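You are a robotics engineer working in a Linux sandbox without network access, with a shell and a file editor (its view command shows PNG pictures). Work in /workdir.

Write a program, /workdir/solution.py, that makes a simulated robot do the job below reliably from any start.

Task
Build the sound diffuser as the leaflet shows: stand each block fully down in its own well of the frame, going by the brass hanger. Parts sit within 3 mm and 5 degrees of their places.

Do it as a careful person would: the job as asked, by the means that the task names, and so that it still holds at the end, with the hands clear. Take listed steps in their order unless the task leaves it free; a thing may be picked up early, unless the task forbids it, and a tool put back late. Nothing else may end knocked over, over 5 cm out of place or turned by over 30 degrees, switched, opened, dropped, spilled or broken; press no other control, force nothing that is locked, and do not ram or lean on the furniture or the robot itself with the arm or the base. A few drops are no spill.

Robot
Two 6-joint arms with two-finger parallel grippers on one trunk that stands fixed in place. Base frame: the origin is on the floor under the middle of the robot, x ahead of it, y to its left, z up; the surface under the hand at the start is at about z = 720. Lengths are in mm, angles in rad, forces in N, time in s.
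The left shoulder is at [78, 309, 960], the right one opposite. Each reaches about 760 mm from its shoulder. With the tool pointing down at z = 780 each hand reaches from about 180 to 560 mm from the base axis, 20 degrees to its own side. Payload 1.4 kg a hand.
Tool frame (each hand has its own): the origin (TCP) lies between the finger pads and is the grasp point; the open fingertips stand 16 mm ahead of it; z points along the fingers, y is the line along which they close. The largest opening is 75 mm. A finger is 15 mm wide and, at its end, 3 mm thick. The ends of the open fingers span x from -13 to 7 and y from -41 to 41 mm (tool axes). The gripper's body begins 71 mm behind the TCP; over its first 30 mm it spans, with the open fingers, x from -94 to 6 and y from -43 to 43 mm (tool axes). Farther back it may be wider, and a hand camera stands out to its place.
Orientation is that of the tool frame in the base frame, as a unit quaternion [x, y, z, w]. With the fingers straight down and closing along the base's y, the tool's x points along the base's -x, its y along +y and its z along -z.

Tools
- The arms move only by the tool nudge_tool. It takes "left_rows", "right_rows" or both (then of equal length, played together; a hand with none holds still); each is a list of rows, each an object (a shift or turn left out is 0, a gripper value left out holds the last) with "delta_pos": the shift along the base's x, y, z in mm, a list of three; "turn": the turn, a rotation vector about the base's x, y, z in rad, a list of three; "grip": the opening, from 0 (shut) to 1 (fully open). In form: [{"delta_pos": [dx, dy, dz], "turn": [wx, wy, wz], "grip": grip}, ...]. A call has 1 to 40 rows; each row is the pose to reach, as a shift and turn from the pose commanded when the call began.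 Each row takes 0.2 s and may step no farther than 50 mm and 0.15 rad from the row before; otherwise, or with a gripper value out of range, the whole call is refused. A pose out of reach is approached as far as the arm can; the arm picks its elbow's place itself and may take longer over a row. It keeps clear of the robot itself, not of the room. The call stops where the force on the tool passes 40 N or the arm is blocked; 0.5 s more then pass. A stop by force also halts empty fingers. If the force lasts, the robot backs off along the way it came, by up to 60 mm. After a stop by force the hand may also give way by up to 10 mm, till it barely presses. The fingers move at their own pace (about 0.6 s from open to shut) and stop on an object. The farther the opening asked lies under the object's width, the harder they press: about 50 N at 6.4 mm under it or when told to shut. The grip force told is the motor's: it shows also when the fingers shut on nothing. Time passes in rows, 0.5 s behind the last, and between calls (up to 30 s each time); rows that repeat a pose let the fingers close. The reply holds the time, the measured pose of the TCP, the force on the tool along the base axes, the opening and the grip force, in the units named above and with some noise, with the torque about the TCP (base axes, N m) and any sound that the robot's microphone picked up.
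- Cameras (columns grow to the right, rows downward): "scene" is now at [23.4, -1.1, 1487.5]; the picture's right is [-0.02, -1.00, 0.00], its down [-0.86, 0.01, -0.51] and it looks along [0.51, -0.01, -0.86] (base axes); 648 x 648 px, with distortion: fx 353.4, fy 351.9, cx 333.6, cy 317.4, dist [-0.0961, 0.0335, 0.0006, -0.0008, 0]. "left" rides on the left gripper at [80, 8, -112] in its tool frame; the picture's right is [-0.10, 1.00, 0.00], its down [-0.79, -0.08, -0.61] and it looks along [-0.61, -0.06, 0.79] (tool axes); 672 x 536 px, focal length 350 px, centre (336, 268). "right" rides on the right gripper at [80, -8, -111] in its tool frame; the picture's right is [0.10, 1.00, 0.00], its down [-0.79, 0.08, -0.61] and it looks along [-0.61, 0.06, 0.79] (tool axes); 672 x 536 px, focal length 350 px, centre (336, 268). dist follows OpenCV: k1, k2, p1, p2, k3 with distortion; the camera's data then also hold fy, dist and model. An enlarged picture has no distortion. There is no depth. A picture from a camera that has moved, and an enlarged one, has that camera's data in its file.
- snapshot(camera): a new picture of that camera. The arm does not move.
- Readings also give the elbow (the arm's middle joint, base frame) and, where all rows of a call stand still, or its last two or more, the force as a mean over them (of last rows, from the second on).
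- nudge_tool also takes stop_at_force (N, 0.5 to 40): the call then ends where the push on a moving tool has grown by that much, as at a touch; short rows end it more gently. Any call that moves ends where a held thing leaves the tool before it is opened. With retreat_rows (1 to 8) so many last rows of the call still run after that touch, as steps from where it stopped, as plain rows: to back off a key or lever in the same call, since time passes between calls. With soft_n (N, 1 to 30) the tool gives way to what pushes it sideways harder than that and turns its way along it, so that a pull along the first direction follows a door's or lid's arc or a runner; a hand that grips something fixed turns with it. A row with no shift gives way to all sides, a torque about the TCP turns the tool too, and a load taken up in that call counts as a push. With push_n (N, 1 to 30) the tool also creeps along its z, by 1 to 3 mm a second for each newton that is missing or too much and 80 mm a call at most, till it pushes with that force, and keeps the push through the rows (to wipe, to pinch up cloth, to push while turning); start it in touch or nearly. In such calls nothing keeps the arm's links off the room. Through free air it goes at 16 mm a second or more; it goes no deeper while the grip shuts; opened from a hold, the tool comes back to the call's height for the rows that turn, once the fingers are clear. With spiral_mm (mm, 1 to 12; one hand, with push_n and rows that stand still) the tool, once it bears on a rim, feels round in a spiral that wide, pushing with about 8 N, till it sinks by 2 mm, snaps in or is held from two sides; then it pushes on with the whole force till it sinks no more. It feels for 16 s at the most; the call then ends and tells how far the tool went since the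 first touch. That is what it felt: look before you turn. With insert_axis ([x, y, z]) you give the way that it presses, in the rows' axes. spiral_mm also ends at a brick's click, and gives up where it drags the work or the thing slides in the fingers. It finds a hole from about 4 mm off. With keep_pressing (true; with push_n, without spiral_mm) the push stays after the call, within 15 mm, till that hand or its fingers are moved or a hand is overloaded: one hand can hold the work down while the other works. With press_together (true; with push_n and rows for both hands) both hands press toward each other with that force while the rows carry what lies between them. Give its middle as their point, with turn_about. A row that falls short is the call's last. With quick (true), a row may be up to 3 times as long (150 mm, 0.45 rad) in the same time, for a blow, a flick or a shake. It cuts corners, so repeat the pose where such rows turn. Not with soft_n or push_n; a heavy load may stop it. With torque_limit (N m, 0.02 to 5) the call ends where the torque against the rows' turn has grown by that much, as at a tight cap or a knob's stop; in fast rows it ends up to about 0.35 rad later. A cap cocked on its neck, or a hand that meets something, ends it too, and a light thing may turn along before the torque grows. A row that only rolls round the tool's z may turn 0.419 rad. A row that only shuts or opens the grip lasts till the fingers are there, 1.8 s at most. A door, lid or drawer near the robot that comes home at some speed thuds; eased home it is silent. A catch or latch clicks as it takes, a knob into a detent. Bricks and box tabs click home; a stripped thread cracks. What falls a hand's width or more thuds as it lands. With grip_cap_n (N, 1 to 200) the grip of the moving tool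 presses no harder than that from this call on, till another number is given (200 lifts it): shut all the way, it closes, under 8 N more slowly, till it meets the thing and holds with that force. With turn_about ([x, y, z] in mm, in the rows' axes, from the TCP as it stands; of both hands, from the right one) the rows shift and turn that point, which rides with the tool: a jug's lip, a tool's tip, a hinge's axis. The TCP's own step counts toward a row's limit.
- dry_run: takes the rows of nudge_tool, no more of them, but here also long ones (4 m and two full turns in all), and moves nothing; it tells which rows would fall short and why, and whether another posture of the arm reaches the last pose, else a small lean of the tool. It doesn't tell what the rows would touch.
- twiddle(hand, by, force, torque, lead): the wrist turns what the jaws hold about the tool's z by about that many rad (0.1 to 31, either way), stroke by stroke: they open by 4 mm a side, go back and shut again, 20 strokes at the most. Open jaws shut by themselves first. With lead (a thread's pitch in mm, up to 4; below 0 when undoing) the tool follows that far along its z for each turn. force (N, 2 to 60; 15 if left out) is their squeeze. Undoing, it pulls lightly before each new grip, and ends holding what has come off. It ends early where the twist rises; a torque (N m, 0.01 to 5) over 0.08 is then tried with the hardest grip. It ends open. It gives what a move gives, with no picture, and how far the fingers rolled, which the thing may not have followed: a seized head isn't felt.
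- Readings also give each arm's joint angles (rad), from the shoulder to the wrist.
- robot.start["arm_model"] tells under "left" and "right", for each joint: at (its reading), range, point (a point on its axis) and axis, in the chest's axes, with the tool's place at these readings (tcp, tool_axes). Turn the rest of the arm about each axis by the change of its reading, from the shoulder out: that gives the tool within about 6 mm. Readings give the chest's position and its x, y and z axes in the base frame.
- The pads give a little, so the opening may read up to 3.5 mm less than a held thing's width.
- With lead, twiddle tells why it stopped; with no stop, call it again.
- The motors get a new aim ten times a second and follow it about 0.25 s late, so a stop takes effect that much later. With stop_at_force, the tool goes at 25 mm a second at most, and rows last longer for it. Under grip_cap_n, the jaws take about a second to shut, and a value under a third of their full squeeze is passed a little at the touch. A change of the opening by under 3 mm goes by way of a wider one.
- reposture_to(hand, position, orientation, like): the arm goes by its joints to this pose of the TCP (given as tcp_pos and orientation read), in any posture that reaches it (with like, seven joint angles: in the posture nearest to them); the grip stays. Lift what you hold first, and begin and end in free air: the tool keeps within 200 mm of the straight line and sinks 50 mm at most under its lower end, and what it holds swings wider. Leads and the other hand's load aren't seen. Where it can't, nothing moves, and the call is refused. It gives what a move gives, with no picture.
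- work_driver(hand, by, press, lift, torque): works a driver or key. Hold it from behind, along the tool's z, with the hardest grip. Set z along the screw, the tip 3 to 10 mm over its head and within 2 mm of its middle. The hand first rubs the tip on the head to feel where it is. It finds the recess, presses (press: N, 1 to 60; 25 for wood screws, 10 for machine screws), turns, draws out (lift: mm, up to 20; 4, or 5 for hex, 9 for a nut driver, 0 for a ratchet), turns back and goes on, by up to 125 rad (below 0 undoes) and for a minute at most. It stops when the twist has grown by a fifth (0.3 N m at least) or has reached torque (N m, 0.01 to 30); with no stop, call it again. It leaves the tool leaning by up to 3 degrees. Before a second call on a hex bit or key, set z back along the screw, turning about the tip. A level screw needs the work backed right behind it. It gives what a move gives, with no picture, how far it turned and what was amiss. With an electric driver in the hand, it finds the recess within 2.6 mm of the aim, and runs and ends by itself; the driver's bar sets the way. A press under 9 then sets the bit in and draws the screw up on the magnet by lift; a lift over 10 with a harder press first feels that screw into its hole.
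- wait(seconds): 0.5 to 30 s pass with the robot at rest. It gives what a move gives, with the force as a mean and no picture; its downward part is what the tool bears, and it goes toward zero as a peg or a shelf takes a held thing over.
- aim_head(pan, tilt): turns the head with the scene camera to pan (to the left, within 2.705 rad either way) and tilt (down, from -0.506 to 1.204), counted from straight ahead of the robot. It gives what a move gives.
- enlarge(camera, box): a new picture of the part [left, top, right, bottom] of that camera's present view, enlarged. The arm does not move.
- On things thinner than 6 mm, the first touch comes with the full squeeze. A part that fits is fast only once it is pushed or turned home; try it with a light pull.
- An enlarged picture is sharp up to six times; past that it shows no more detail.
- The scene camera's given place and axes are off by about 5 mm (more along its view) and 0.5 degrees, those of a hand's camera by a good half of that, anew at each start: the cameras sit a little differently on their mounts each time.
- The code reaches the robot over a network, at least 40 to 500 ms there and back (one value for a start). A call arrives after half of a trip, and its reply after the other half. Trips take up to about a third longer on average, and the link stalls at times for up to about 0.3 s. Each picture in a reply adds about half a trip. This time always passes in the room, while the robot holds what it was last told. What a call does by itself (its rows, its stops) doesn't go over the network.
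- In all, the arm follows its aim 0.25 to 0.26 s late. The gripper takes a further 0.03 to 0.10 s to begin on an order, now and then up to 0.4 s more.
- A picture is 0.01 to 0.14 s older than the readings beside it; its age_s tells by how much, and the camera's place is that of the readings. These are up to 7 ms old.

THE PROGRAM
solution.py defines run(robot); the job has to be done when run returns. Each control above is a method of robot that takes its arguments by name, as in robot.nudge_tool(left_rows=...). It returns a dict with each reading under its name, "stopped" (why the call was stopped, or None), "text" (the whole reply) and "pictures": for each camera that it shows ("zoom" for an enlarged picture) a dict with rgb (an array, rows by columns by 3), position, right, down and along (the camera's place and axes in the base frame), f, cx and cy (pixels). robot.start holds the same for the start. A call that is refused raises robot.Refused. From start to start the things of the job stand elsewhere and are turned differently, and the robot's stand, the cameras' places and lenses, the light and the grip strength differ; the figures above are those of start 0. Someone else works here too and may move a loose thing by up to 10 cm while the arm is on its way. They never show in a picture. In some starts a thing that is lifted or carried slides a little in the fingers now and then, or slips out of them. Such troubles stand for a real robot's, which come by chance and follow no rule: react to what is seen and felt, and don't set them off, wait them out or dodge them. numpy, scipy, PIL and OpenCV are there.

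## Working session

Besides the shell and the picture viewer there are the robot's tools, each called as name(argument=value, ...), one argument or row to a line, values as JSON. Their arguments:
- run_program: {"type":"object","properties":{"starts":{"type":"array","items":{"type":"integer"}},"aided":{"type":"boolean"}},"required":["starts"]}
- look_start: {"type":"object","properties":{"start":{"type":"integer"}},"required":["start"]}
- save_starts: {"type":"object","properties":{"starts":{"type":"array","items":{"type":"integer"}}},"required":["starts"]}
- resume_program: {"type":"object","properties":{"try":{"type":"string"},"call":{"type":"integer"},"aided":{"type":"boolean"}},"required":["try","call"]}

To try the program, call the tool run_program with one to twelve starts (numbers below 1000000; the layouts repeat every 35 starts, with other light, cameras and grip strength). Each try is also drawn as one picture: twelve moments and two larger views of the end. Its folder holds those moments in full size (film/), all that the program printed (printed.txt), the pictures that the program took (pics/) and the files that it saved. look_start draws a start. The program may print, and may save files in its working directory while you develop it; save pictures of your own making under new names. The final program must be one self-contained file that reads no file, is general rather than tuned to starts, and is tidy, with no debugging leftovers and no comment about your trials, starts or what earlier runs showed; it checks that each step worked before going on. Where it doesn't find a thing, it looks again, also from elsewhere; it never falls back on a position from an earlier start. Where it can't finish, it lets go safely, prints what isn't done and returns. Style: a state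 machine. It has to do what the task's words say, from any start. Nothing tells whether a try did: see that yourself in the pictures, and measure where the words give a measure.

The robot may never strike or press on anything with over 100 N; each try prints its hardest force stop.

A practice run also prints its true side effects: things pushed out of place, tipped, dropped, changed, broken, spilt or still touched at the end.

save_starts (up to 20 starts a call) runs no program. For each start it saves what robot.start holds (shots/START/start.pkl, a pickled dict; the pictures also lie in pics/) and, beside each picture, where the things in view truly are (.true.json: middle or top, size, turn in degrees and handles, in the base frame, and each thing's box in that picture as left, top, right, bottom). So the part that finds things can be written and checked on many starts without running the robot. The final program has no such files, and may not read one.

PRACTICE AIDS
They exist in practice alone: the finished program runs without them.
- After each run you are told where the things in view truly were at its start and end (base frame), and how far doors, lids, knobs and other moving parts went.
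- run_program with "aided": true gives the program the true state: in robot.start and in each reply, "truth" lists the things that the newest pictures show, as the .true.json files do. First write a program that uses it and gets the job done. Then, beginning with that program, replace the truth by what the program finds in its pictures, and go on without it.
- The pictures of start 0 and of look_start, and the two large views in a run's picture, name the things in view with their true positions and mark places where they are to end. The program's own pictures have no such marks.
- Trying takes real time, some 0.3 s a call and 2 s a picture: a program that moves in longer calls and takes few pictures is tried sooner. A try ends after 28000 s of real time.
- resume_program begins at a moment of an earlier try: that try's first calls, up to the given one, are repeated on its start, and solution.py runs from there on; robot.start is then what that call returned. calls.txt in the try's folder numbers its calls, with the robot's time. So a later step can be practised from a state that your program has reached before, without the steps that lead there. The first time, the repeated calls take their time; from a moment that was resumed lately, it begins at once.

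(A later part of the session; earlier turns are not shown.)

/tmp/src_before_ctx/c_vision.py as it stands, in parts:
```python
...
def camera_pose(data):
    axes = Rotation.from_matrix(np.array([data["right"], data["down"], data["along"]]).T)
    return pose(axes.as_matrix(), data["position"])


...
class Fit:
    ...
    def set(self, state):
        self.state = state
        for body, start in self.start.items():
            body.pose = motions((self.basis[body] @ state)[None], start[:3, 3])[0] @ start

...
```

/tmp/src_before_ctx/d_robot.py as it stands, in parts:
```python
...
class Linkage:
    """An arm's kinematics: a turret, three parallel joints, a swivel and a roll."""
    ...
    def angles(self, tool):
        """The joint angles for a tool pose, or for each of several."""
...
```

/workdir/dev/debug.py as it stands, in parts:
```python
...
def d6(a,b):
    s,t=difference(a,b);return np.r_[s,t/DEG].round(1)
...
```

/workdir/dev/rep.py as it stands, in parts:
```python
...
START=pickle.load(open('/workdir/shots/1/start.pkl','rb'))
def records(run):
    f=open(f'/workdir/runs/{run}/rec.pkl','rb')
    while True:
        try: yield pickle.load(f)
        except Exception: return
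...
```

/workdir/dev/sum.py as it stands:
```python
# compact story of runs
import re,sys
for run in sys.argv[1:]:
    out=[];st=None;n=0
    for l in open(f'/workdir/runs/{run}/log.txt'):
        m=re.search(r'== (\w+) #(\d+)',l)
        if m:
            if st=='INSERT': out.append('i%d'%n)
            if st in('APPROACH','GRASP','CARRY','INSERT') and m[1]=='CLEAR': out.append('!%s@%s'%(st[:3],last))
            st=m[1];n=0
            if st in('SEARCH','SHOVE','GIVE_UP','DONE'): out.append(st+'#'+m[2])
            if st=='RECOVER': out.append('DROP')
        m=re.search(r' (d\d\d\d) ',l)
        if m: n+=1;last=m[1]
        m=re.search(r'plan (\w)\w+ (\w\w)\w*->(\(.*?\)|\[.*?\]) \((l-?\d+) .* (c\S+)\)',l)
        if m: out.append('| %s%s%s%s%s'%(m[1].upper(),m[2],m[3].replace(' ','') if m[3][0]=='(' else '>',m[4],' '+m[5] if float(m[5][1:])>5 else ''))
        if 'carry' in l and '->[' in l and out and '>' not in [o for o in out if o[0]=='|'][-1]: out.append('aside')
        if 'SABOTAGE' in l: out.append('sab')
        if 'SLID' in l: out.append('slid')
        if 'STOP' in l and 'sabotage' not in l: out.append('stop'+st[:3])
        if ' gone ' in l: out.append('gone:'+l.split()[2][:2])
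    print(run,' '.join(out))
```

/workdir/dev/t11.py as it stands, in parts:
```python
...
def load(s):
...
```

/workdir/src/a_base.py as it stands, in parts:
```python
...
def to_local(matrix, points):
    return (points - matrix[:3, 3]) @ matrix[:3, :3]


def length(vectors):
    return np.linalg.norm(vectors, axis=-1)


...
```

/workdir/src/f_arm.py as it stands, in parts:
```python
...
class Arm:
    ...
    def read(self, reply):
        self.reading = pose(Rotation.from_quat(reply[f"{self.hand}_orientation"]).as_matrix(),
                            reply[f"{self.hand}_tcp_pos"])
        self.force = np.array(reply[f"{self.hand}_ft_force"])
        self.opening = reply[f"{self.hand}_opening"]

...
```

```bash
cd /workdir && cat src/c_vision.py; cat dev/ed.py dev/lg.sh dev/mv.py dev/rep.py; ls runs | tail -30
```

```text
# ---------------------------------------------------------------- pictures

# Each material's colours from lit to shaded, as (log red/green, log blue/green) against the grey table.
HUES = {
    "brown": ((0.21, -0.09), (0.44, -0.38)),
    "yellow": ((0.21, -0.64), (0.36, -1.80)),
    "blue": ((-0.20, 0.27), (-0.55, 0.46)),
    "red": ((0.55, -0.04), (1.05, -0.38)),
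    "wood": ((0.08, -0.14), (0.26, -0.46)),
    "cloth": ((0.51, -0.58), (0.75, -1.05)),
    "grey": ((0.00, 0.00), (0.02, 0.11)),
}


def blurred(image, sigma):
    return cv2.GaussianBlur(image, (0, 0), sigma)


def sample(image, pixels):
    """Interpolated values of an image at an array of (column, row)."""
    if not pixels.size:
        return np.zeros(pixels.shape[:-1] + image.shape[2:], np.float32)
    flat = pixels.reshape(len(pixels), -1, 2).astype(np.float32)
    values = cv2.remap(image, flat, None, cv2.INTER_LINEAR, borderMode=cv2.BORDER_CONSTANT)
    return values.reshape(pixels.shape[:-1] + image.shape[2:])


class Picture:
    """An undistorted picture with its camera's pose and each pixel's share in every material."""

    def __init__(self, data, table=None):
        self.rgb = blurred(np.asarray(data["rgb"], np.float32), 0.6)
        self.pose = camera_pose(data)
        self.focal = float(data["f"])
        self.middle = np.array([data["cx"], data["cy"]]) - 0.5
        self.size = np.array(self.rgb.shape[1::-1])
        self.clear = data.get("clear", np.ones(self.rgb.shape[:2], np.float32))  # 0 where the room isn't seen
        logs = np.log(blurred(self.rgb, 0.7) + 3)
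        self.chroma = logs[..., ::2] - logs[..., 1:2]
        self.table = cast, brightness = table or self.find_table()
        self.chroma -= cast
        self.dim = np.clip(5 - 10 * self.rgb[..., 1] / brightness, 0, 1)  # 1 where it is too dark to trust a colour
        self.shares = self.classify()
        self.smoothed = {}

    @property
    def centre(self):
        return self.pose[:3, 3]

    def find_table(self):
        """The colour cast and the brightness of the most common nearly grey surface, which is the table."""
        usable = (self.rgb[..., 1] > 55) & (self.rgb.max(axis=2) < 240)
        chroma, light = self.chroma[usable][::7], self.rgb[usable][::7, 1]
        cast, brightness = np.array([0.05, -0.12], np.float32), 130.0
        for radius in (0.25, 0.15, 0.1, 0.07, 0.07):
            near = length(chroma - cast) < radius
            if near.any():
                cast, brightness = np.median(chroma[near], axis=0), np.median(light[near])
        return cast, brightness

    def classify(self):
        misfit = np.array([hue_misfit(self.chroma, name) for name in HUES])
        weights = np.exp((misfit.min(axis=0) - misfit) / 0.025)
        return dict(zip(HUES, weights / weights.sum(axis=0)))

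    def project(self, points):
        local = to_local(self.pose, points)
        return local[..., :2] / np.maximum(local[..., 2:], 1.0) * self.focal + self.middle

    def on_plane(self, pixels, height):
        """The points at a height that the pixels show."""
        flat = (np.asarray(pixels, float) - self.middle) / self.focal
        rays = np.concatenate([flat, np.ones_like(flat[..., :1])], axis=-1) @ self.pose[:3, :3].T
        return self.centre + rays * (height - self.centre[2]) / rays[..., 2:]

    def scale(self, points):
        """Pixels to the millimetre at the points."""
        return self.focal / np.maximum(to_local(self.pose, points)[..., 2], 30.0)

    def margin(self, points):
        """How many pixels inside the picture's border the points lie."""
        pixels = self.project(points)
        inside = np.minimum(pixels, self.size - 1 - pixels).min(axis=-1)
        return np.where(to_local(self.pose, points)[..., 2] > 30, inside, -np.inf)

    def normals(self, outline):
        along = np.cross(outline.outward, unit(outline.points - self.centre))
        pixels = self.project(outline.points)
        normals = unit(self.project(outline.points + along) - pixels)[:, ::-1] * (1, -1)
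        return normals * np.sign(((self.project(outline.points + outline.outward) - pixels) * normals).sum(1))[:, None]

    def cover(self, hulls, grow=0):
        """The mask of the pixels that some convex shapes cover, each given by its corners."""
        mask = np.zeros(self.clear.shape, np.uint8)
        for corners in hulls:
            corners = corners[to_local(self.pose, corners)[:, 2] > 10]
            if len(corners) > 2:
                cv2.fillConvexPoly(mask, cv2.convexHull(self.project(corners).round().astype(np.int32)), 1)
        return cv2.dilate(mask, disc(grow)) > 0

    def block_out(self, hulls, grow):
        self.clear[self.cover(hulls, grow)] = 0
        self.smoothed = {}

    def layers(self, colour, sigma):
        """Blurred maps of where a colour is seen, of where something else is seen, and of the brightness."""
        if (colour, sigma) not in self.smoothed:
            maps = self.shares[colour] * self.clear, (1 - self.shares[colour]) * self.clear, self.rgb.sum(axis=2)
            self.smoothed[colour, sigma] = [blurred(layer, sigma) for layer in maps[:2]] + [blurred(maps[2], sigma / 2)]
        return self.smoothed[colour, sigma]


def camera_pose(data):
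    axes = Rotation.from_matrix(np.array([data["right"], data["down"], data["along"]]).T)
    return pose(axes.as_matrix(), data["position"])


def hue_misfit(chroma, name):
    start, end = np.array(HUES[name], np.float32)
    offset, span = chroma - start, end - start
    offset = offset - np.clip(offset @ span / (span @ span), 0, 1)[..., None] * span
    return np.hypot(offset[..., 0], offset[..., 1])


def disc(radius):
    return cv2.getStructuringElement(cv2.MORPH_ELLIPSE, (2 * int(radius) + 1,) * 2)


# ---------------------------------------------------------------- matching models to pictures

def unhidden(picture, thing, things):
    """The part of a thing's outline that none of the other things hides."""
    outline = thing.outline(picture.centre)
    for other in things:
        if other is not thing:
            outline = outline[~other.hides(picture.centre, outline.points, 0.6)]
    return outline


def in_view(picture, thing, things):
    """The part of a thing's outline that the picture can show."""
    outline = unhidden(picture, thing, things)
    outline = outline[picture.margin(outline.points) > 5]
    if len(outline):
        outline = outline[sample(picture.clear, picture.project(outline.points)) > 0.99]
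    return outline


def match(picture, colour, outline, moves, sigma):
    """For each rigid move of an outline, how many of its points agree with the picture's colours."""
    inside, outside, light = picture.layers(colour, sigma)
    pixels = picture.project(at_each(moves, outline.points))
    normals = picture.normals(outline) * (1.0 + 1.2 * sigma)
    total = np.zeros(len(moves))
    for kind in np.unique(outline.kinds):
        at, step = pixels[:, outline.kinds == kind], normals[outline.kinds == kind]
        if kind == FACE:
            scores = 0.6 * sample(inside, at) - 0.3 * sample(outside, at)
        elif kind == CONTOUR:
            scores = sample(inside, at - step) * sample(outside, at + step)
        else:
            drop = sample(light, at - step / 2) - sample(light, at + step / 2)
            scores = 0.6 * np.clip((drop if kind == RIM else np.abs(drop)) / 50, -0.5, 1)
            if kind == GLANCING:
                scores = np.maximum(scores, sample(inside, at - step)) * sample(outside, at + step)
            else:
                scores *= sample(inside, at)
        total += scores.sum(axis=1)
    return total


def find_edges(picture, colour, outline, reach):
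    """Looks across each point of an outline for its edge: gives the offsets in pixels and the strengths."""
    step = 0.5
    pixels, normals = picture.project(outline.points), picture.normals(outline)
    offsets = np.arange(-reach - 3, reach + 3 + step, step)
    line = pixels[:, None] + offsets[:, None] * normals[:, None]
    side = (normals[:, ::-1] * (1.2, -1.2))[:, None]
    rgb = (sample(picture.rgb, line - side) + sample(picture.rgb, line) + sample(picture.rgb, line + side)) / 3
    share, clear = sample(picture.shares[colour], line), sample(picture.clear, line)
    drop = np.roll(rgb, 2, axis=1) - np.roll(rgb, -2, axis=1)
    kinds = outline.kinds[:, None]
    slope = np.where(kinds == RIM, np.maximum(drop.sum(axis=2), 0) / 3 ** 0.5, length(drop))
    may_be = np.maximum(share, 0.5 * np.maximum(sample(picture.dim, line), kinds != CONTOUR))
    before, after = np.roll(may_be, 5, axis=1), np.roll(share, -5, axis=1)
    either = np.maximum(np.roll(share, 3, axis=1), after)
    fitting = np.select([kinds == RIM, kinds == CREASE], [either, either * before * np.roll(may_be, -5, axis=1)],
                        before * (1 - 0.7 * after))
    peak = (slope >= np.roll(slope, 1, axis=1)) & (slope > np.roll(slope, -1, axis=1)) & (np.abs(offsets) <= reach)
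    strength = peak * fitting * (clear > 0.99) * slope ** 2 / (slope ** 2 + np.where(kinds == RIM, 20, 10) ** 2)
    best = (strength * slope ** 0.25 * np.exp(-0.5 * (offsets / reach) ** 2)).argmax(axis=1)
    rows = np.arange(len(best))
    low, top, high = (slope[rows, best + k] for k in (-1, 0, 1))
    fine = np.clip(0.5 * (high - low) / np.maximum(2 * top - low - high, 1e-6), -1, 1)
    return offsets[best] + step * fine, strength[rows, best]


class Evidence:
    """How well a picture bears a thing out.

    Of the count of edge points in view, hits are found and misses are not, though there is light to see them.
    share, from 0 to 1, sums up the edges and the colour of the faces.
    """

    def __init__(self, picture, thing, things):
        outline = in_view(picture, thing, things)
        edge, face = outline[outline.kinds != FACE], picture.project(outline.points[outline.kinds == FACE])
        self.count, self.hits, self.misses, self.share, self.merit = len(edge), 0, 0, 0.0, 0.0
        if not self.count:
            return
        allowed = 1.0 + np.where(edge.kinds == CREASE, 1.4, 0.5) * picture.scale(edge.points)
        offsets, strength = find_edges(picture, thing.colour, edge, max(3, round(allowed.max())))
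        found = (strength > 0.12) & (np.abs(offsets) < allowed)
        both_sides = picture.project(edge.points)[:, None] + picture.normals(edge)[:, None] * [[-2], [2]]
        self.hits = found.sum()
        self.misses = (~found & (sample(picture.dim, both_sides).min(axis=1) < 0.5)).sum()
        self.merit = (found * np.minimum(2.5 * strength, 1)).sum() - self.misses
        right = sample(picture.shares[thing.colour], face) > 0.3
        wrong = ~right * (1 - 0.85 * sample(picture.dim, face))
        self.share = self.hits / np.mean([self.count, self.hits + self.misses])
        self.share *= (right.sum() + 2) / (right.sum() + wrong.sum() + 2)


class Fit:
    """Adjusts the poses of things and cameras until the things' edges lie on those in the pictures.

    freedoms lists pairs of bodies (things or pictures) and twists: each twist moves those bodies together
    and is one standard deviation of what is believed beforehand.
    """

    def __init__(self, pictures, things, freedoms):
        self.pictures, self.things = pictures, things
        count = sum(columns.shape[1] for _, columns in freedoms)
        self.basis = {body: np.zeros((6, count)) for body in (*pictures, *things)}
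        first = 0
        for bodies, columns in freedoms:
            for body in bodies:
                self.basis[body][:, first:first + columns.shape[1]] = columns
            first += columns.shape[1]
        self.start = {body: body.pose for body in self.basis}
        self.state = np.zeros(count)
        self.covariance = np.eye(count)

    def set(self, state):
        self.state = state
        for body, start in self.start.items():
            body.pose = motions((self.basis[body] @ state)[None], start[:3, 3])[0] @ start

    def reset(self):
        self.set(np.zeros_like(self.state))

    def search(self, picture, things, widen=1.0):
        """Finds the rough alignment of some things with one picture, by a shrinking random search."""
        random = np.random.default_rng(0)
        parts, spread = [], []
        for thing in things:
            outline = unhidden(picture, thing, self.things)
            outline = outline[picture.margin(outline.points) > -40][::2]
            if len(outline) > 3:
                basis = self.basis[thing] - self.basis[picture]
                parts.append((thing, outline, basis))
                spread.extend(length(self.jacobian(picture, outline) @ basis))
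        if not parts:
            return
        reach = widen * np.median(spread)
        steps = widen * random.normal(size=(1500, len(self.state)))
        steps[0] = 0
        for share in (0.4, 0.3, 0.2, 0.14, 0.1, 0.07, 0.04, 0.02):
            sigma = int(np.clip(round(share * reach), 2, 12))
            scores = -0.25 * (((self.state + steps) / widen) ** 2).sum(axis=1)
            for thing, outline, basis in parts:
                scores += match(picture, thing.colour, outline, motions(steps @ basis.T, picture.centre), sigma)
            best = steps[np.argsort(-scores)[:25]]
            first, second = best[random.integers(len(best), size=(2, 400))]
            noise = 0.7 * share * widen * random.normal(size=first.shape)
            steps = np.r_[best, first + random.uniform(-0.3, 0.7, (400, 1)) * (second - first) + noise]
        self.set(self.state + best[0])

    @staticmethod
    def jacobian(picture, outline):
        """Pixels across the edge for each part of a twist."""
        local, normals = to_local(picture.pose, outline.points), picture.normals(outline)
        rows = np.c_[normals, -(normals * local[:, :2]).sum(axis=1) / local[:, 2]] * picture.focal / local[:, 2:]
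        rows = rows @ picture.pose[:3, :3].T
        return np.c_[rows, np.cross(outline.points, rows)]

    def refine(self, reaches=(6, 4, 3, 2), things=None):
        """Least squares on the edges found within a shrinking reach, in pixels."""
        for reach in reaches:
            found = []
            for picture, thing in itertools.product(self.pictures, things or self.things):
                outline = in_view(picture, thing, self.things)
                outline = outline[outline.kinds != FACE]
                if len(outline):
                    offsets, strength = find_edges(picture, thing.colour, outline, reach)
                    noise = 0.5 + np.where(outline.kinds == CREASE, 1.2, 0.12) * picture.scale(outline.points)
                    rows = self.jacobian(picture, outline) @ (self.basis[thing] - self.basis[picture])
                    found.append((rows, offsets, noise, strength * (strength > 0.1)))
            if not found:
                return
            rows, offsets, noise, strength = (np.concatenate(part) for part in zip(*found))
            step = np.zeros(len(self.state))
            for slack in (0.6, 0.4, 0.25, 0.15, 0.15):
                outlying = (offsets - rows @ step) / (noise + slack * reach)
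                weights = strength / (2 * noise) ** 2 / (1 + outlying ** 2) ** 2
                information = rows.T @ (rows * weights[:, None]) + np.eye(len(step))
                step = np.linalg.solve(information, rows.T @ (weights * offsets) - self.state)
            self.covariance = np.linalg.inv(information)
            self.set(self.state + step)
def sub(f,a,b,n=1):
    f='/workdir/src/'+[x for x in __import__('os').listdir('/workdir/src') if x.startswith(f+'_')][0] if len(f)==1 else f
    s=open(f).read();assert s.count(a)>=1,(f,a);assert n==0 or s.count(a)==n,(f,a,s.count(a));open(f,'w').write(s.replace(a,b))
def cut(f,a,b,new):
    f='/workdir/src/'+[x for x in __import__('os').listdir('/workdir/src') if x.startswith(f+'_')][0] if len(f)==1 else f
    s=open(f).read();assert s.count(a)==1,(f,a,s.count(a));i=s.index(a);j=s.index(b,i+1) if b else len(s);open(f,'w').write(s[:i]+new+s[j:])
# lg.sh run from to [width]
grep -v -E "TEXT" /workdir/runs/$1/log.txt | awk "/$2/{f=1} f{print} /$3/{if(f)exit}" | grep -v == | sed -E 's/ in \[[^]]*\]//' | cut -c1-${4:-180}
# mv.py run t0 t1: recorded moves
exec(open('/workdir/dev/rep.py').read())
run,t0,t1=sys.argv[1],float(sys.argv[2]),float(sys.argv[3])
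for r in records(run):
    if r['kind']=='move' and t0<=r['t']<=t1:
        L=Linkage(r['hand'],START)
        print('%.0f'%r['t'],r['state'][:4],r['n'],r['reading'][:3,3].round(),'lag',d6(r['command'],r['reading']),'q',L.angles(r['command']).round(2),'F',r['force'].round(),(r['stopped'] or '')[:30])
exec(open('/workdir/dev/util.py').read())
note_before=note
START=pickle.load(open('/workdir/shots/1/start.pkl','rb'))
def records(run):
    f=open(f'/workdir/runs/{run}/rec.pkl','rb')
    while True:
        try: yield pickle.load(f)
        except Exception: return
def pic_of(r):
    cam=r['cam0'];d=dict(rgb=cv2.imdecode(r['jpg'],1),right=cam[:3,0],down=cam[:3,1],along=cam[:3,2],position=cam[:3,3],f=r['f'],cx=r['middle'][0]+.5,cy=r['middle'][1]+.5,clear=cv2.imdecode(r['clear'],0).astype('f4'))
    p=Picture(d,r['table'])
    if r['kind']=='survey': p.rgb=d['rgb'].astype('f4')
    return p
def scene_of(lst):
    sc=Scene()
    for c,p,w,h in lst:
        if c=='wood': sc.frame=Frame(p)
        else: b=Block(c,p);b.well,b.held=w,h;sc.blocks.append(b)
    return sc
class _R: start=START
def arm_of(r,sc):
    a=Arm(_R,r['hand']);a.reading=a.command=r['reading'];a.error.mean,a.error.covariance=r['mean'],r['cov'];a.mount,a.opening,a.grasp,a.grasp_known,a.table=r['mount'],r['opening'],r['grasp'],r['known'],r['table']
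    a.load=next((b for b in sc.blocks if b.held),None)
    def picture(points=None):
        p=pic_of(r);p.pose=a.pose@a.mount;return p
    a.picture=picture
    return a
def G(g): return np.r_[g[:3,3],np.arcsin(-g[2,0])/DEG].round(1)
008_start0
008_start3
009_start0
009_start1
010_start0
010_start1
011_start0
011_start1
011_start13
011_start14
011_start17
011_start18
011_start2
011_start3
011_start4
011_start5
011_start7
011_start9
012_start10
012_start11
012_start12
012_start13
012_start14
012_start15
012_start17
012_start18
012_start19
012_start5
012_start6
012_start8
```

```bash
cd /workdir && head -c 600 runs/012_start8/calls.txt; ls runs/012_start8 | grep -v '^d[0-9]' ; python3 dev/sum.py 012_start8 | cut -c1-2500
```

```text
1 1.2 s aim_head
2 1.3 s snapshot
3 3.1 s nudge_tool
4 6.2 s nudge_tool
5 6.4 s enlarge
6 6.7 s enlarge
7 7.0 s enlarge
8 14.4 s nudge_tool
9 17.4 s nudge_tool
10 17.5 s snapshot
11 18.3 s snapshot
12 22.6 s nudge_tool
13 22.8 s snapshot
14 23.4 s snapshot
15 26.6 s nudge_tool
16 26.8 s snapshot
17 27.5 s snapshot
18 32.0 s nudge_tool
19 33.3 s nudge_tool
20 35.6 s nudge_tool
21 35.8 s snapshot
22 39.2 s nudge_tool
23 39.4 s snapshot
24 42.4 s nudge_tool
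25 43.5 s nudge_tool
26 45.1 s nudge_tool
27 46.6 s nudge_tool
28 46.8 s enlarge
29 52.6 s nudge_tool
30 52.8 s snapshot
31 55.6 s nudge_toolcalls.txt
film
film.png
log.txt
pics
printed.txt
rec.pkl
solution.py
012_start8 | Rbr(0,1)l30 | Rbr(0,1)l30 slid i3 | Rbr(-1,-1)l15 i4 | Rye(-1,1)l35 i3 | Rye(1,0)l40 sab DROP | Rye>l-45 c9.3 sab DROP | Rye(1,0)l35 sab DROP | Rye(1,0)l40 sab DROP | Rye>l-40 c8.0 slid | Rye(1,0)l15 sab DROP | Rye(1,0)l15 sab DROP | Rye(1,0)l15 i4 | Rre>l10 stopSET | Rye>l-5 c84.9 SHOVE#262 gone:ye | Rye>l-30 c9.7 !GRA@d084 | Rye>l-25 c9.5 !APP@d091 | Rye>l59 SHOVE#304 gone:ye | Rye>l-65 c18.5 stopSET | Lye(0,-1)l55 c6.0 | Lye(0,-1)l55 c5.9 slid i7 i1 !INS@d118 stopCLE i2 !INS@d122 stopCLE slid i1 !INS@d126 i1 !INS@d129 slid i2 !INS@d133 i2 !INS@d137 stopCLE i3 !INS@d142 aside slid aside | Rye(0,-1)l10 i4 | Rbl(0,0)l20 i7 | Lbl>l20 slid stopSET | Rbl(1,-1)l10 i4 | Rre(1,1)l30 i5 | Lre(-1,0)l45 !CAR@d200 slid i1 !INS@d204 i1 !INS@d207 slid aside | Rre(-1,0)l30 stopCAR DROP | Rre(-1,0)l30 slid i2 slid i5 slid i4 i7
```

```bash
cd /workdir && bash dev/lg.sh 012_start8 d105 d126 200; 
```

```text
 600 d105 s1.3 wo98 br100 ye100 br86 re100 *ye100 ERR [-1.8 -0.5 -0.1] t90
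 603 d106 s1.1 wo100 br96 re100 *ye97 ERR [-1.4 -0.0 -0.7] t90
 605 d107 s0.3 wo100 br98 re100 *ye100 ERR [-2.5 -0.3 -1.8] t90
 608 at grasp [0.2 -0.6 1.0 0.6 0.6 0.3]
 611 d108 s0.0 *ye100 G [-6.4 0.1 8.4 55.7] ERR [-1.3 -1.5 0.9] t90
 611 carry left yellow->(0, -1) (l56 d21.6 x-6.4 dr0 c3.4)
 614 d109 s1.0 *wo96 br95 re100 ye100 *ye96 G [-6.3 0.0 8.5 55.8] ERR [-1.9 -0.8 1.2] t84
 615 d110 s0.9 *wo98 re100 ye98 *ye100 G [-6.1 0.0 8.5 55.8] ERR [-1.8 -0.5 1.3] t81
 617 d111 s0.6 *wo96 re100 ye100 *ye100 G [-6.1 0.0 8.5 55.9] ERR [-1.3 -0.8 1.0] t79
 619 d112 s0.5 *wo100 re100 ye100 *ye100 G [-6.0 -0.0 8.5 55.9] ERR [-1.2 -0.8 1.6] t78
 620 d113 s0.5 *wo100 re100 ye97 *ye100 G [-6.0 -0.0 8.5 55.8] ERR [-2.2 -1.3 0.9] t76
 622 d114 s0.2 *wo99 re100 ye100 *ye100 G [-6.0 -0.0 8.5 55.8] ERR [-1.9 -0.9 1.7] t74
 624 d115 s0.9 *wo100 re100 ye100 *ye100 G [-6.0 -0.0 8.5 55.8] ERR [-2.0 -0.4 0.7] t70
 631 slid? 14.81 8.02 (32, 2)
 631 SLID [0.2 -0.0 2.2 -10.5 -1.6 2.2]
 631 d116 s6.7 *wo29 br26 ye51 br21 ye65 *ye97 G [-4.2 0.4 7.4 44.9] foot [-22.1 3.9 59.8] rot [-0.7 12.1 7.4] Fz-1 ERR [2.3 -1.4 -0.9] t13
 633 carry left yellow->(0, -1) (l45 d22.6 x-4.2 dr0 c2.5)
 635 d117 s0.0 *wo9 br3 re12 bl37 ye15 *ye97 G [-3.9 0.2 7.1 42.9] foot [-7.7 -0.7 79.6] rot [-1.7 2.7 1.3] Fz0 ERR [18.8 -17.9 19.6] t10
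 638 d118 s0.0 *wo2 br0 br4 re1 bl62 ye11 *ye100 G [-3.7 0.2 7.1 42.8] foot [0.8 -0.9 57.1] rot [-0.6 0.0 0.3] Fz0 ERR [23.9 -22.7 30.1] t12
 645 STOP left 18 stopped in row 18 (left hand): the arm was blocked; the commanded pose is now the measured [-2.2 -1.7 -2.1] 44.20
 645 d119 [] [542.0 -107.6 738.0] 1001 wo94 br95w ye94w br91w bl100 re99 re97 bl99 ye98w ye0
 645 carry left yellow->(0, -1) (l43 d22.9 x-3.7 dr0 c3.9)
 653 d120 s0.0 *wo14 br0 ye1 br1 re6 ye11 *ye97 G [-3.7 0.1 7.1 42.8] foot [-1.3 8.5 56.6] rot [1.1 1.0 1.3] Fz-1 ERR [-15.6 6.5 -28.4] t9
 655 d121 s5.4 *wo95 br100 br94 re100 ye100 *ye100 G [-3.7 0.1 7.0 42.7] foot [-5.4 11.6 52.4] rot [-0.1 0.1 0.6] Fz0 ERR [0.7 -0.6 3.4] t10
 657 d122 s0.0 *wo28 br10 ye8 br1 re8 ye16 *ye100 G [-3.6 0.1 7.0 42.7] foot [-7.7 8.2 47.0] rot [0.4 1.0 0.5] Fz-3 ERR [-9.1 5.8 -20.0] t9
 663 STOP left 19 stopped in row 19 (left hand): the arm was blocked; the commanded pose is now the measured [-1.7 -2.4 -1.4] 44.20
 663 d123 [] [542.0 -107.6 738.0] 999 wo93 br96w ye94w br93w bl100 re99 re98 bl99 ye100w ye0
 663 carry left yellow->(0, -1) (l43 d23.0 x-3.6 dr0 c5.4)
 671 slid? -0.54 23.01 (38, 1)
 671 SLID [0.3 -4.3 -7.9 2.4 0.1 0.1]
 671 d124 s8.2 *wo90 ye100 br100 re100 bl100 ye98 *ye97 G [-8.0 0.6 14.7 45.2] foot [2.2 0.7 64.5] rot [0.3 -1.3 1.3] Fz-1 ERR [0.7 -3.7 0.5] t4
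 671 carry left yellow->(0, -1) (l45 d15.3 x-8.0 dr0 c5.5)
 674 d125 s0.0 *wo30 br5 re17 bl46 ye27 *ye100 G [-7.5 0.3 14.9 44.9] foot [0.5 0.0 73.2] rot [-0.4 -0.2 0.2] Fz0 ERR [14.6 -9.9 16.2] t5
 676 d126 s0.0 *wo3 br0 br8 re8 bl71 ye2 *ye98 G [-7.5 0.3 14.8 44.9] foot [-3.2 1.7 53.1] rot [-0.0 0.4 -0.0] Fz1 ERR [14.2 -11.4 17.1] t6
```

```bash
cd /workdir && python3 dev/mv.py 012_start8 610 680
```

```text
611 GRAS 4 [329. -30. 766.] lag [-0.7 -0.8 -5.9 -0.1  0.4 -0.1] q [0.57 1.12 1.25 1.09 0.94 1.34] F [ 2. -2. -3.] 
614 CARR 32 [345. -40. 866.] lag [-156.9   54.1   10.6   54.4   87.7   99. ] q [ 0.57  1.02  0.97  0.55  0.82 -0.65] F [-1.  1.  0.] 
615 INSE 17 [346. -39. 863.] lag [-155.9   56.8   28.7   53.7   83.5   96. ] q [ 0.57  1.05  1.01  0.48  0.83 -0.65] F [-6.  3. -1.] 
617 INSE 24 [348. -39. 862.] lag [-153.7   57.    26.8   53.1   80.6   94.7] q [ 0.57  1.04  1.02  0.47  0.82 -0.65] F [-5.  4.  0.] 
619 INSE 23 [350. -39. 861.] lag [-152.1   56.5   25.8   52.7   78.3   93.7] q [ 0.57  1.04  1.02  0.48  0.82 -0.65] F [-6.  5.  0.] 
620 INSE 23 [351. -40. 860.] lag [-151.5   55.2   25.    52.    75.1   92.8] q [ 0.57  1.05  1.01  0.48  0.82 -0.65] F [-5.  4. -1.] 
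622 INSE 22 [354. -40. 860.] lag [-148.9   55.8   24.6   51.3   72.6   91.5] q [ 0.57  1.05  1.01  0.48  0.82 -0.65] F [-6.  4.  0.] 
624 INSE 22 [359. -42. 858.] lag [-143.8   54.5   23.    50.1   67.    88.7] q [ 0.57  1.05  1.01  0.48  0.82 -0.65] F [-6.  6. -1.] 
631 INSE 21 [481. -86. 833.] lag [-22.8  10.9  -2.4  11.7  14.2   5.9] q [ 0.57  1.06  0.99  0.49  0.82 -0.65] F [ 7. -5. -2.] 
633 INSE 3 [478. -83. 848.] lag [-3.9  3.  -5.1  1.2  1.5  0.3] q [ 0.59  1.3   0.36  1.12  0.91 -0.53] F [ 2. -3. -2.] 
635 CARR 5 [491. -90. 852.] lag [-5.8 -0.1  4.4  0.4  2.7  1.3] q [ 0.61  1.22  0.52  0.99  0.97 -0.73] F [-0.  0.  0.] 
638 INSE 5 [498. -91. 830.] lag [ 1.2 -1.   3.6 -0.5 -0.1  0.3] q [ 0.62  1.27  0.48  1.    1.   -0.73] F [-6.  3. -0.] 
640 INSE 4 [494. -89. 838.] lag [ -3.6   2.1 -11.5   0.9   1.    0. ] q [ 0.62  1.35  0.24  1.15  0.99 -0.73] F [ 1. -1. -2.] 
645 CLEA 18 [303. 483. 946.] lag [ -0.6  -2.3 -13.4  -0.5   0.2   0.3] q [-0.57  0.39  1.47  1.41  1.57 -0.56] F [-2. -2. -2.] stopped in row 18 (left hand):
653 CARR 27 [497. -83. 833.] lag [  2.3   4.4 -19.    1.2   0.9   1.3] q [ 0.62  1.22  0.48  1.03  1.   -0.73] F [ 6. -5. -2.] 
655 INSE 3 [500. -89. 832.] lag [ 1.4  1.5  2.3 -0.1 -0.1  0.3] q [ 0.62  1.26  0.49  0.99  1.   -0.73] F [0. 1. 0.] 
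657 INSE 6 [498. -92. 827.] lag [-7.5  8.1 -6.4  0.4  0.9  0.5] q [ 0.62  1.38  0.24  1.11  1.01 -0.73] F [ 4. -3. -3.] 
658 INSE 3 [501. -94. 842.] lag [ 2.6 -1.1 -5.4 -0.9 -1.2  0. ] q [ 0.62  1.35  0.24  1.16  1.   -0.72] F [ 2. -2. -2.] 
663 CLEA 19 [306. 478. 954.] lag [-0.6 -4.3 -6.9 -0.4 -1.7 -0.6] q [-0.56  0.39  1.46  1.41  1.57 -0.55] F [-2. -2. -1.] stopped in row 19 (left hand):
671 CARR 27 [492. -85. 838.] lag [-1.6  2.7 -8.3 -0.9  0.2  0.8] q [ 0.62  1.21  0.52  1.01  1.01 -0.73] F [ 8. -5. -1.] 
674 CARR 3 [492. -86. 848.] lag [ 0.6 -0.3 -2.  -0.1 -0.2  0.3] q [ 0.61  1.22  0.5   1.03  0.96 -0.73] F [ 7. -5. -0.] 
676 INSE 4 [489. -84. 830.] lag [-2.1  1.5  0.5 -0.2  0.2  0.1] q [ 0.61  1.21  0.6   0.94  0.97 -0.73] F [-7.  4.  1.] 
678 INSE 3 [492. -87. 846.] lag [ 2.4 -2.5 -3.  -0.6 -0.7 -0.1] q [ 0.61  1.2   0.54  1.01  0.96 -0.73] F [ 7. -4. -2.] 
```

```bash
cd /workdir && cat > /tmp/a.py <<'E'
exec(open('/workdir/dev/rep.py').read())
for r in records('012_start8'):
    if r['kind']=='look' and 113<=r['n']<=130:
        L=Linkage('left',START)
        tb=[x for x in r['truth'] or [] if x['name'].startswith('yellow') and x['centre'][2]>790]
        c=np.array(tb[0]['centre']) if tb else np.zeros(3)
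        print(r['n'],'q',L.angles(r['reading']).round(2),'before',d6(r['reading'],r['tool0']),'after',d6(r['reading'],r['tool']),'truth-in-reading',to_local(r['reading'],c).round(1),'|m|%.1f'%length(r['mean']))
E
python3 /tmp/a.py
```

```text
113 q [0.64 1.12 0.74 1.53 1.19 1.11] before [-11.2 -10.6  -4.5  -3.5  -5.6  -1. ] after [-11.4 -10.5  -4.6  -3.5  -5.6  -1. ] truth-in-reading [12.8 -2.8 20.6] |m|5.4
114 q [0.65 1.13 0.72 1.54 1.21 1.08] before [-11.2 -10.8  -4.4  -3.5  -5.6  -1. ] after [-11.2 -10.8  -4.4  -3.5  -5.6  -1. ] truth-in-reading [13.2 -3.6 20.9] |m|5.4
115 q [0.66 1.15 0.65 1.54 1.27 1.02] before [-10.9 -11.5  -3.9  -3.6  -5.5  -1. ] after [-11.2 -11.2  -4.1  -3.5  -5.4  -1. ] truth-in-reading [14.5 -4.3 19.4] |m|5.4
116 q [ 0.59  1.25  0.53  1.    0.91 -0.53] before [ -9.4 -11.    7.8  -3.   -5.8  -0.8] after [ -3.8 -15.6  19.1  -3.9  -7.3  -0.8] truth-in-reading [-17.6 -15.2   3.3] |m|5.4
117 q [ 0.61  1.25  0.43  1.06  0.96 -0.69] before [ -5.1 -16.1  20.1  -4.   -7.1  -0.8] after [ -5.1 -16.1  20.1  -4.   -7.1  -0.8] truth-in-reading [  7.1 -23.7   7.6] |m|6.4
118 q [ 0.62  1.27  0.47  0.99  0.99 -0.73] before [ -4.8 -16.4  20.   -3.9  -7.   -0.9] after [ -4.8 -16.4  20.   -3.9  -7.   -0.9] truth-in-reading [ 16.9 -27.   12.7] |m|6.2
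120 q [ 0.61  1.24  0.51  1.    1.02 -0.71] before [ -6.3 -15.7  16.3  -3.6  -6.6  -0.9] after [ -6.3 -15.7  16.3  -3.6  -6.6  -0.9] truth-in-reading [-44.5   1.7 -13.8] |m|5.8
121 q [ 0.61  1.25  0.5   0.98  1.   -0.73] before [ -6.5 -15.7  17.   -3.6  -6.6  -0.9] after [-10.6  -9.   12.9  -3.6  -6.4  -0.8] truth-in-reading [ -6.7 -15.3   4.3] |m|5.8
122 q [ 0.62  1.35  0.33  1.08  1.   -0.72] before [-10.6  -9.3  13.   -3.7  -6.4  -0.8] after [-10.6  -9.3  13.   -3.7  -6.4  -0.8] truth-in-reading [-27.4  -9.  -10.2] |m|7.0
124 q [ 0.61  1.15  0.69  0.89  0.99 -0.71] before [ -9.2 -12.   14.6  -3.8  -6.6  -0.9] after [ -0.7 -15.1  27.2  -4.9  -8.3  -0.6] truth-in-reading [-23.8  -3.2   4.5] |m|6.3
125 q [ 0.61  1.21  0.54  1.    0.97 -0.73] before [ -1.7 -14.5  26.1  -4.9  -8.3  -0.6] after [ -1.7 -14.5  26.1  -4.9  -8.3  -0.6] truth-in-reading [ -5.4 -15.3  13.9] |m|9.2
126 q [ 0.61  1.19  0.65  0.92  0.96 -0.73] before [ -1.8 -14.6  24.3  -4.8  -8.1  -0.6] after [ -1.8 -14.6  24.3  -4.8  -8.1  -0.6] truth-in-reading [ -2.7 -14.6  15. ] |m|8.6
128 q [ 0.61  1.22  0.48  1.03  0.99 -0.73] before [ -7.2 -13.1  18.   -4.1  -7.2  -0.8] after [ -7.2 -13.1  18.   -4.1  -7.2  -0.8] truth-in-reading [-42.8   2.1  -8.5] |m|6.7
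129 q [ 0.61  1.22  0.54  0.97  0.97 -0.73] before [ -7.1 -13.1  18.3  -4.1  -7.2  -0.7] after [ -7.1 -13.1  18.3  -4.1  -7.2  -0.7] truth-in-reading [  3.5 -17.   14.4] |m|6.7
```

```bash
cd /workdir && ls runs/012_start8/pics | sed -n '1,6p'; ls runs/012_start8/pics | wc -l; grep -n -E "^(3[5-9][0-9]|40[0-9]) " runs/012_start8/calls.txt | awk '$2>628 && $2<660' | tr '\n' ';'
```

```text
000_left.json
000_left.png
000_right.json
000_right.png
000_scene.json
000_scene.png
652
369:369 630.9 s nudge_tool;370:370 631.1 s enlarge;371:371 633.4 s nudge_tool;372:372 635.2 s nudge_tool;373:373 635.4 s snapshot;374:374 637.8 s nudge_tool;375:375 638.0 s enlarge;376:376 640.0 s nudge_tool;377:377 644.7 s nudge_tool;378:378 645.0 s enlarge;379:379 645.4 s enlarge;380:380 645.6 s enlarge;381:381 652.7 s nudge_tool;382:382 652.9 s snapshot;383:383 654.7 s nudge_tool;384:384 654.9 s enlarge;385:385 656.6 s nudge_tool;386:386 656.8 s enlarge;387:387 658.4 s nudge_tool;
```

```bash
cd /workdir && ls runs/012_start8/pics | grep json | sed -n '100,104p' | tr '\n' ' '; cat > /tmp/a.py <<'E'
exec(open('/workdir/dev/rep.py').read())
import json,glob
fs=[f for f in sorted(glob.glob('runs/012_start8/pics/*.json'))]
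J=[(f,json.load(open(f))) for f in fs]
print(J[50][1].keys())
m0=None
for r in records('012_start8'):
    if r['kind']=='look' and r['hand']=='left' and 105<=r['n']<=130:
        cam=(r['reading']@r['mount'])[:3,3]
        im=cv2.imdecode(r['jpg'],1)[::8,::8].astype(int)
        best=None
        for f,j in J:
            if 'position' in j and abs(j['f']-r['f'])<0.5 and length(np.array(j['position'])-cam)<90:
                p=cv2.imread(f[:-4]+'png')
                if p is None: continue
                p=p[::8,::8,::-1]
                if p.shape!=im.shape: continue
                e=np.abs(p-im).mean()
                if not best or e<best[0]: best=e,f,j
        if best: print(r['n'],best[1][-14:],round(best[0],1),d6(r['reading']@r['mount'],camera_pose(best[2])),best[2].get('age_s'))
E
python3 /tmp/a.py
```

```text
268_zoom.json 271_right.json 274_zoom.json 275_zoom.json 276_zoom.json dict_keys(['position', 'right', 'down', 'along', 'f', 'cx', 'cy', 'age_s'])
105 /391_left.json 0.7 [ 1.2 -2.9 -1.6 -0.1  0.  -0. ] 0.03
106 /393_left.json 0.7 [ 1.3 -2.7 -1.6 -0.2 -0.   0. ] 0.043
107 /395_left.json 0.7 [ 1.  -2.9 -1.9 -0.1  0.1 -0. ] 0.015
108 /399_zoom.json 0.7 [ 0.9 -2.9 -1.6 -0.  -0.1  0. ] 0.023
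109 /401_left.json 0.7 [ 0.2 -2.3 -2.3  0.1  0.1 -0.1] 0.027
110 /403_zoom.json 0.7 [ 0.6 -2.5 -2.2 -0.   0.  -0.1] 0.043
111 /405_zoom.json 0.7 [ 0.4 -2.7 -1.8 -0.  -0.1 -0. ] 0.015
112 /407_zoom.json 0.7 [ 0.6 -2.7 -1.9 -0.1 -0.  -0.1] 0.018
113 /410_zoom.json 0.7 [ 0.7 -2.6 -1.9 -0.1  0.  -0.2] 0.028
114 /412_zoom.json 0.7 [ 0.5 -2.3 -1.9 -0.1 -0.1 -0.2] 0.034
115 /414_zoom.json 0.7 [ 0.3 -3.  -1.7 -0.  -0.  -0.1] 0.013
116 /416_zoom.json 0.7 [-0.9 -2.7  0.1 -0.1 -0.5  0.1] 0.043
117 /419_left.json 0.8 [-0.7 -2.1 -2.  -0.  -0.3 -0.1] 0.022
118 /421_zoom.json 0.7 [-1.7 -1.5 -4.   0.3  0.2  0. ] 0.026
120 /428_left.json 0.8 [-3.6 -0.2 -0.8  0.5  0.7 -0.1] 0.017
121 /431_zoom.json 0.7 [-1.7 -1.9 -1.5  0.1 -0.1  0. ] 0.026
122 /433_zoom.json 0.7 [-3.1 -0.7 -0.   0.4  0.3 -0. ] 0.015
124 /440_left.json 0.8 [-1.7 -2.  -1.   0.2 -0.1  0. ] 0.037
125 /442_left.json 0.8 [-1.9 -1.2 -2.6  0.1  0.1 -0.1] 0.024
126 /444_zoom.json 0.7 [-1.3 -2.  -1.4 -0.1 -0.1 -0. ] 0.035
128 /452_left.json 0.8 [-3.9 -0.  -1.8  0.7  0.7 -0.1] 0.037
129 /454_zoom.json 0.7 [-3.1 -1.  -4.2  0.4  0.3  0.1] 0.041
```

```bash
cd /workdir && cat > /tmp/a.py <<'E'
exec(open('/workdir/dev/rep.py').read())
import glob
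rows=[]
for run in sorted(glob.glob('runs/01[12]_*')):
    run=run[5:]
    for r in records(run):
        if r['kind']=='look' and r['state'] in('INSERT','CARRY','APPROACH'):
            L=Linkage(r['hand'],START);q=L.angles(r['reading'])
            rows.append((q[2],length(d6(r['tool0'],r['tool'])[:3]),r['state']=='INSERT',int(run[2])*100+int(run[9:]),r['n']))
a=np.array(rows)
for lo,hi in zip([0.2,.5,.6,.7,.8,.9,1,1.2,1.5,2],[.5,.6,.7,.8,.9,1,1.2,1.5,2,3.2]):
    m=(a[:,0]>=lo)&(a[:,0]<hi)
    i=m&(a[:,2]>0)
    print(lo,hi,m.sum(),np.percentile(a[m,1],[50,90,100]).round(1) if m.any() else '', 'insert',i.sum(),np.percentile(a[i,1],[50,90,100]).round(1) if i.any() else '',sorted(set(a[m,3].astype(int))) if hi<=.8 else '')
print(a[(a[:,0]<.8)][:,[0,1,3,4]].round(2).tolist())
E
python3 /tmp/a.py | sed 's/np.int64//g'
```

```text
0.2 0.5 56 [0.6 1.5 2.9] insert 42 [0.5 1.3 2.3] [(102), (109), (205), (208), (212), (214), (217), (218), (219)]
0.5 0.6 39 [ 0.   7.4 14.1] insert 7 [ 8.9 13.7 14.1] [(100), (109), (208), (212), (214), (217)]
0.6 0.7 36 [ 1.2  5.6 15.6] insert 14 [ 1.   3.1 10.5] [(103), (104), (107), (109), (118), (208), (210), (212), (214), (217), (218), (219)]
0.7 0.8 62 [1.  2.5 8. ] insert 32 [0.9 1.9 2.6] [(100), (101), (102), (103), (104), (107), (109), (118), (206), (208), (210), (212), (214), (215), (217), (218), (219)]
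0.8 0.9 99 [0.6 1.7 6.8] insert 50 [0.5 1.3 6.8] 
0.9 1 286 [0.6 1.5 6.5] insert 118 [0.5 1.4 6.5] 
1 1.2 648 [0.5 1.3 3.2] insert 450 [0.4 1.1 2.5] 
1.2 1.5 428 [0.6 1.5 3.9] insert 232 [0.4 1.  3. ] 
1.5 2 572 [0.6 1.4 3.4] insert 252 [0.4 1.2 2.4] 
2 3.2 451 [0.6 1.4 3.6] insert 86 [0.4 1.1 2.4] 
[[0.8, 1.31, 100.0, 92.0], [0.6, 1.88, 100.0, 127.0], [0.75, 0.42, 100.0, 128.0], [0.76, 1.67, 100.0, 133.0], [0.77, 3.36, 101.0, 131.0], [0.77, 0.65, 118.0, 44.0], [0.69, 0.45, 118.0, 87.0], [0.76, 0.93, 102.0, 74.0], [0.32, 1.44, 102.0, 120.0], [0.24, 1.24, 102.0, 121.0], [0.3, 0.4, 102.0, 122.0], [0.31, 0.22, 102.0, 123.0], [0.31, 0.1, 102.0, 124.0], [0.29, 0.14, 102.0, 125.0], [0.32, 0.14, 102.0, 126.0], [0.27, 0.42, 102.0, 127.0], [0.26, 0.14, 102.0, 128.0], [0.29, 0.3, 102.0, 129.0], [0.24, 0.2, 102.0, 130.0], [0.3, 1.19, 102.0, 131.0], [0.31, 1.37, 102.0, 132.0], [0.38, 0.41, 102.0, 133.0], [0.32, 0.63, 102.0, 134.0], [0.45, 1.17, 102.0, 135.0], [0.43, 1.24, 102.0, 136.0], [0.42, 0.61, 102.0, 137.0], [0.45, 0.14, 102.0, 138.0], [0.65, 3.43, 103.0, 8.0], [0.67, 3.6, 103.0, 101.0], [0.75, 1.15, 103.0, 102.0], [0.73, 0.0, 103.0, 139.0], [0.77, 0.83, 103.0, 140.0], [0.76, 0.5, 103.0, 141.0], [0.65, 0.77, 103.0, 142.0], [0.68, 0.33, 103.0, 143.0], [0.77, 1.86, 103.0, 146.0], [0.67, 2.09, 104.0, 50.0], [0.72, 1.2, 104.0, 83.0], [0.73, 1.27, 104.0, 84.0], [0.67, 1.12, 104.0, 93.0], [0.68, 0.81, 104.0, 94.0], [0.63, 1.0, 104.0, 95.0], [0.73, 8.05, 107.0, 31.0], [0.75, 0.66, 107.0, 33.0], [0.63, 7.54, 107.0, 80.0], [0.76, 0.58, 107.0, 147.0], [0.75, 2.23, 109.0, 8.0], [0.78, 6.7, 109.0, 30.0], [0.37, 0.0, 109.0, 33.0], [0.51, 0.0, 109.0, 35.0], [0.54, 0.0, 109.0, 42.0], [0.56, 0.0, 109.0, 44.0], [0.56, 0.0, 109.0, 46.0], [0.56, 0.0, 109.0, 53.0], [0.54, 0.0, 109.0, 55.0], [0.57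, 0.0, 109.0, 57.0], [0.62, 0.0, 109.0, 64.0], [0.54, 0.0, 109.0, 90.0], [0.52, 0.0, 109.0, 97.0], [0.56, 0.0, 109.0, 99.0], [0.51, 0.0, 109.0, 101.0], [0.52, 0.0, 109.0, 103.0], [0.54, 1.94, 109.0, 108.0], [0.51, 3.53, 109.0, 109.0], [0.8, 3.46, 109.0, 111.0], [0.67, 1.71, 210.0, 77.0], [0.66, 2.25, 210.0, 161.0], [0.76, 1.12, 210.0, 162.0], [0.76, 2.1, 210.0, 168.0], [0.32, 1.81, 212.0, 69.0], [0.73, 1.26, 212.0, 111.0], [0.57, 1.42, 212.0, 180.0], [0.54, 0.71, 212.0, 181.0], [0.78, 0.94, 212.0, 182.0], [0.6, 0.93, 212.0, 187.0], [0.78, 0.91, 212.0, 189.0], [0.47, 2.54, 212.0, 194.0], [0.77, 1.12, 212.0, 195.0], [0.61, 0.52, 212.0, 202.0], [0.79, 0.52, 212.0, 203.0], [0.56, 0.37, 212.0, 207.0], [0.58, 0.93, 212.0, 212.0], [0.79, 1.02, 212.0, 213.0], [0.66, 2.31, 212.0, 219.0], [0.75, 0.64, 212.0, 256.0], [0.73, 1.73, 212.0, 266.0], [0.71, 1.07, 214.0, 157.0], [0.6, 2.44, 214.0, 177.0], [0.69, 0.79, 214.0, 178.0], [0.71, 0.41, 214.0, 179.0], [0.7, 1.76, 214.0, 182.0], [0.73, 2.56, 214.0, 186.0], [0.36, 2.86, 214.0, 187.0], [0.58, 2.06, 214.0, 188.0], [0.76, 1.36, 215.0, 71.0], [0.79, 0.9, 215.0, 101.0], [0.65, 2.42, 217.0, 58.0], [0.72, 1.08, 217.0, 59.0], [0.47, 0.67, 217.0, 61.0], [0.58, 5.98, 217.0, 80.0], [0.65, 2.55, 217.0, 81.0], [0.67, 0.71, 217.0, 82.0], [0.71, 1.05, 217.0, 83.0], [0.71, 1.3, 217.0, 84.0], [0.68, 3.37, 217.0, 85.0], [0.71, 0.85, 217.0, 86.0], [0.68, 2.3, 217.0, 87.0], [0.68, 2.06, 217.0, 88.0], [0.68, 1.63, 217.0, 89.0], [0.7, 0.92, 217.0, 90.0], [0.72, 0.91, 217.0, 91.0], [0.77, 0.51, 218.0, 47.0], [0.71, 1.31, 218.0, 73.0], [0.78, 0.1, 218.0, 74.0], [0.67, 1.2, 218.0, 82.0], [0.71, 2.01, 218.0, 83.0], [0.34, 1.42, 218.0, 110.0], [0.33, 1.06, 218.0, 111.0], [0.27, 0.42, 218.0, 112.0], [0.27, 0.71, 218.0, 113.0], [0.33, 0.32, 218.0, 114.0], [0.24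, 0.17, 218.0, 115.0], [0.32, 1.02, 218.0, 116.0], [0.34, 1.32, 218.0, 117.0], [0.36, 2.24, 218.0, 118.0], [0.36, 0.94, 218.0, 119.0], [0.41, 1.5, 218.0, 120.0], [0.41, 0.88, 218.0, 121.0], [0.36, 1.22, 218.0, 122.0], [0.44, 0.93, 218.0, 123.0], [0.43, 1.21, 218.0, 124.0], [0.42, 0.9, 218.0, 125.0], [0.37, 0.51, 218.0, 126.0], [0.44, 1.24, 218.0, 127.0], [0.78, 3.2, 219.0, 55.0], [0.78, 1.09, 219.0, 57.0], [0.6, 1.9, 219.0, 59.0], [0.74, 0.42, 219.0, 60.0], [0.8, 0.79, 219.0, 61.0], [0.76, 0.52, 219.0, 83.0], [0.66, 1.03, 219.0, 92.0], [0.78, 0.7, 219.0, 93.0], [0.46, 1.56, 219.0, 119.0], [0.44, 0.0, 205.0, 121.0], [0.78, 1.24, 206.0, 56.0], [0.71, 3.4, 208.0, 8.0], [0.79, 1.58, 208.0, 9.0], [0.79, 0.17, 208.0, 10.0], [0.68, 0.59, 208.0, 82.0], [0.74, 1.45, 208.0, 83.0], [0.69, 0.66, 208.0, 84.0], [0.63, 0.75, 208.0, 86.0], [0.5, 0.91, 208.0, 87.0], [0.5, 0.24, 208.0, 88.0], [0.54, 0.79, 208.0, 89.0], [0.51, 0.72, 208.0, 90.0], [0.46, 0.85, 208.0, 91.0], [0.79, 0.2, 208.0, 111.0], [0.77, 0.28, 208.0, 112.0], [0.74, 0.24, 208.0, 113.0], [0.72, 0.0, 208.0, 114.0], [0.65, 0.47, 208.0, 115.0], [0.53, 13.42, 208.0, 116.0], [0.43, 0.0, 208.0, 117.0], [0.47, 0.0, 208.0, 118.0], [0.51, 0.0, 208.0, 120.0], [0.5, 8.86, 208.0, 121.0], [0.33, 0.0, 208.0, 122.0], [0.69, 15.57, 208.0, 124.0], [0.54, 0.0, 208.0, 125.0], [0.65, 0.0, 208.0, 126.0], [0.48, 0.0, 208.0, 128.0], [0.54, 0.0, 208.0, 129.0], [0.51, 0.0, 208.0, 131.0], [0.6, 14.05, 208.0, 132.0], [0.3, 0.0, 208.0, 133.0], [0.48, 0.0, 208.0, 135.0], [0.63, 10.46, 208.0, 136.0], [0.45, 2.3, 208.0, 137.0], [0.54, 0.0, 208.0, 139.0], [0.59, 9.48, 208.0, 140.0], [0.5, 6.37, 208.0, 141.0], [0.3, 0.0, 208.0, 142.0], [0.52, 0.0, 208.0, 200.0], [0.53, 0.0, 208.0, 202.0], [0.5, 7.08, 208.0, 203.0], [0.24, 0.0, 208.0, 204.0], [0.63, 7.82,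 208.0, 206.0], [0.34, 0.0, 208.0, 207.0], [0.56, 0.0, 208.0, 209.0], [0.79, 0.77, 208.0, 222.0], [0.72, 0.64, 208.0, 228.0], [0.7, 0.46, 208.0, 233.0]]
```

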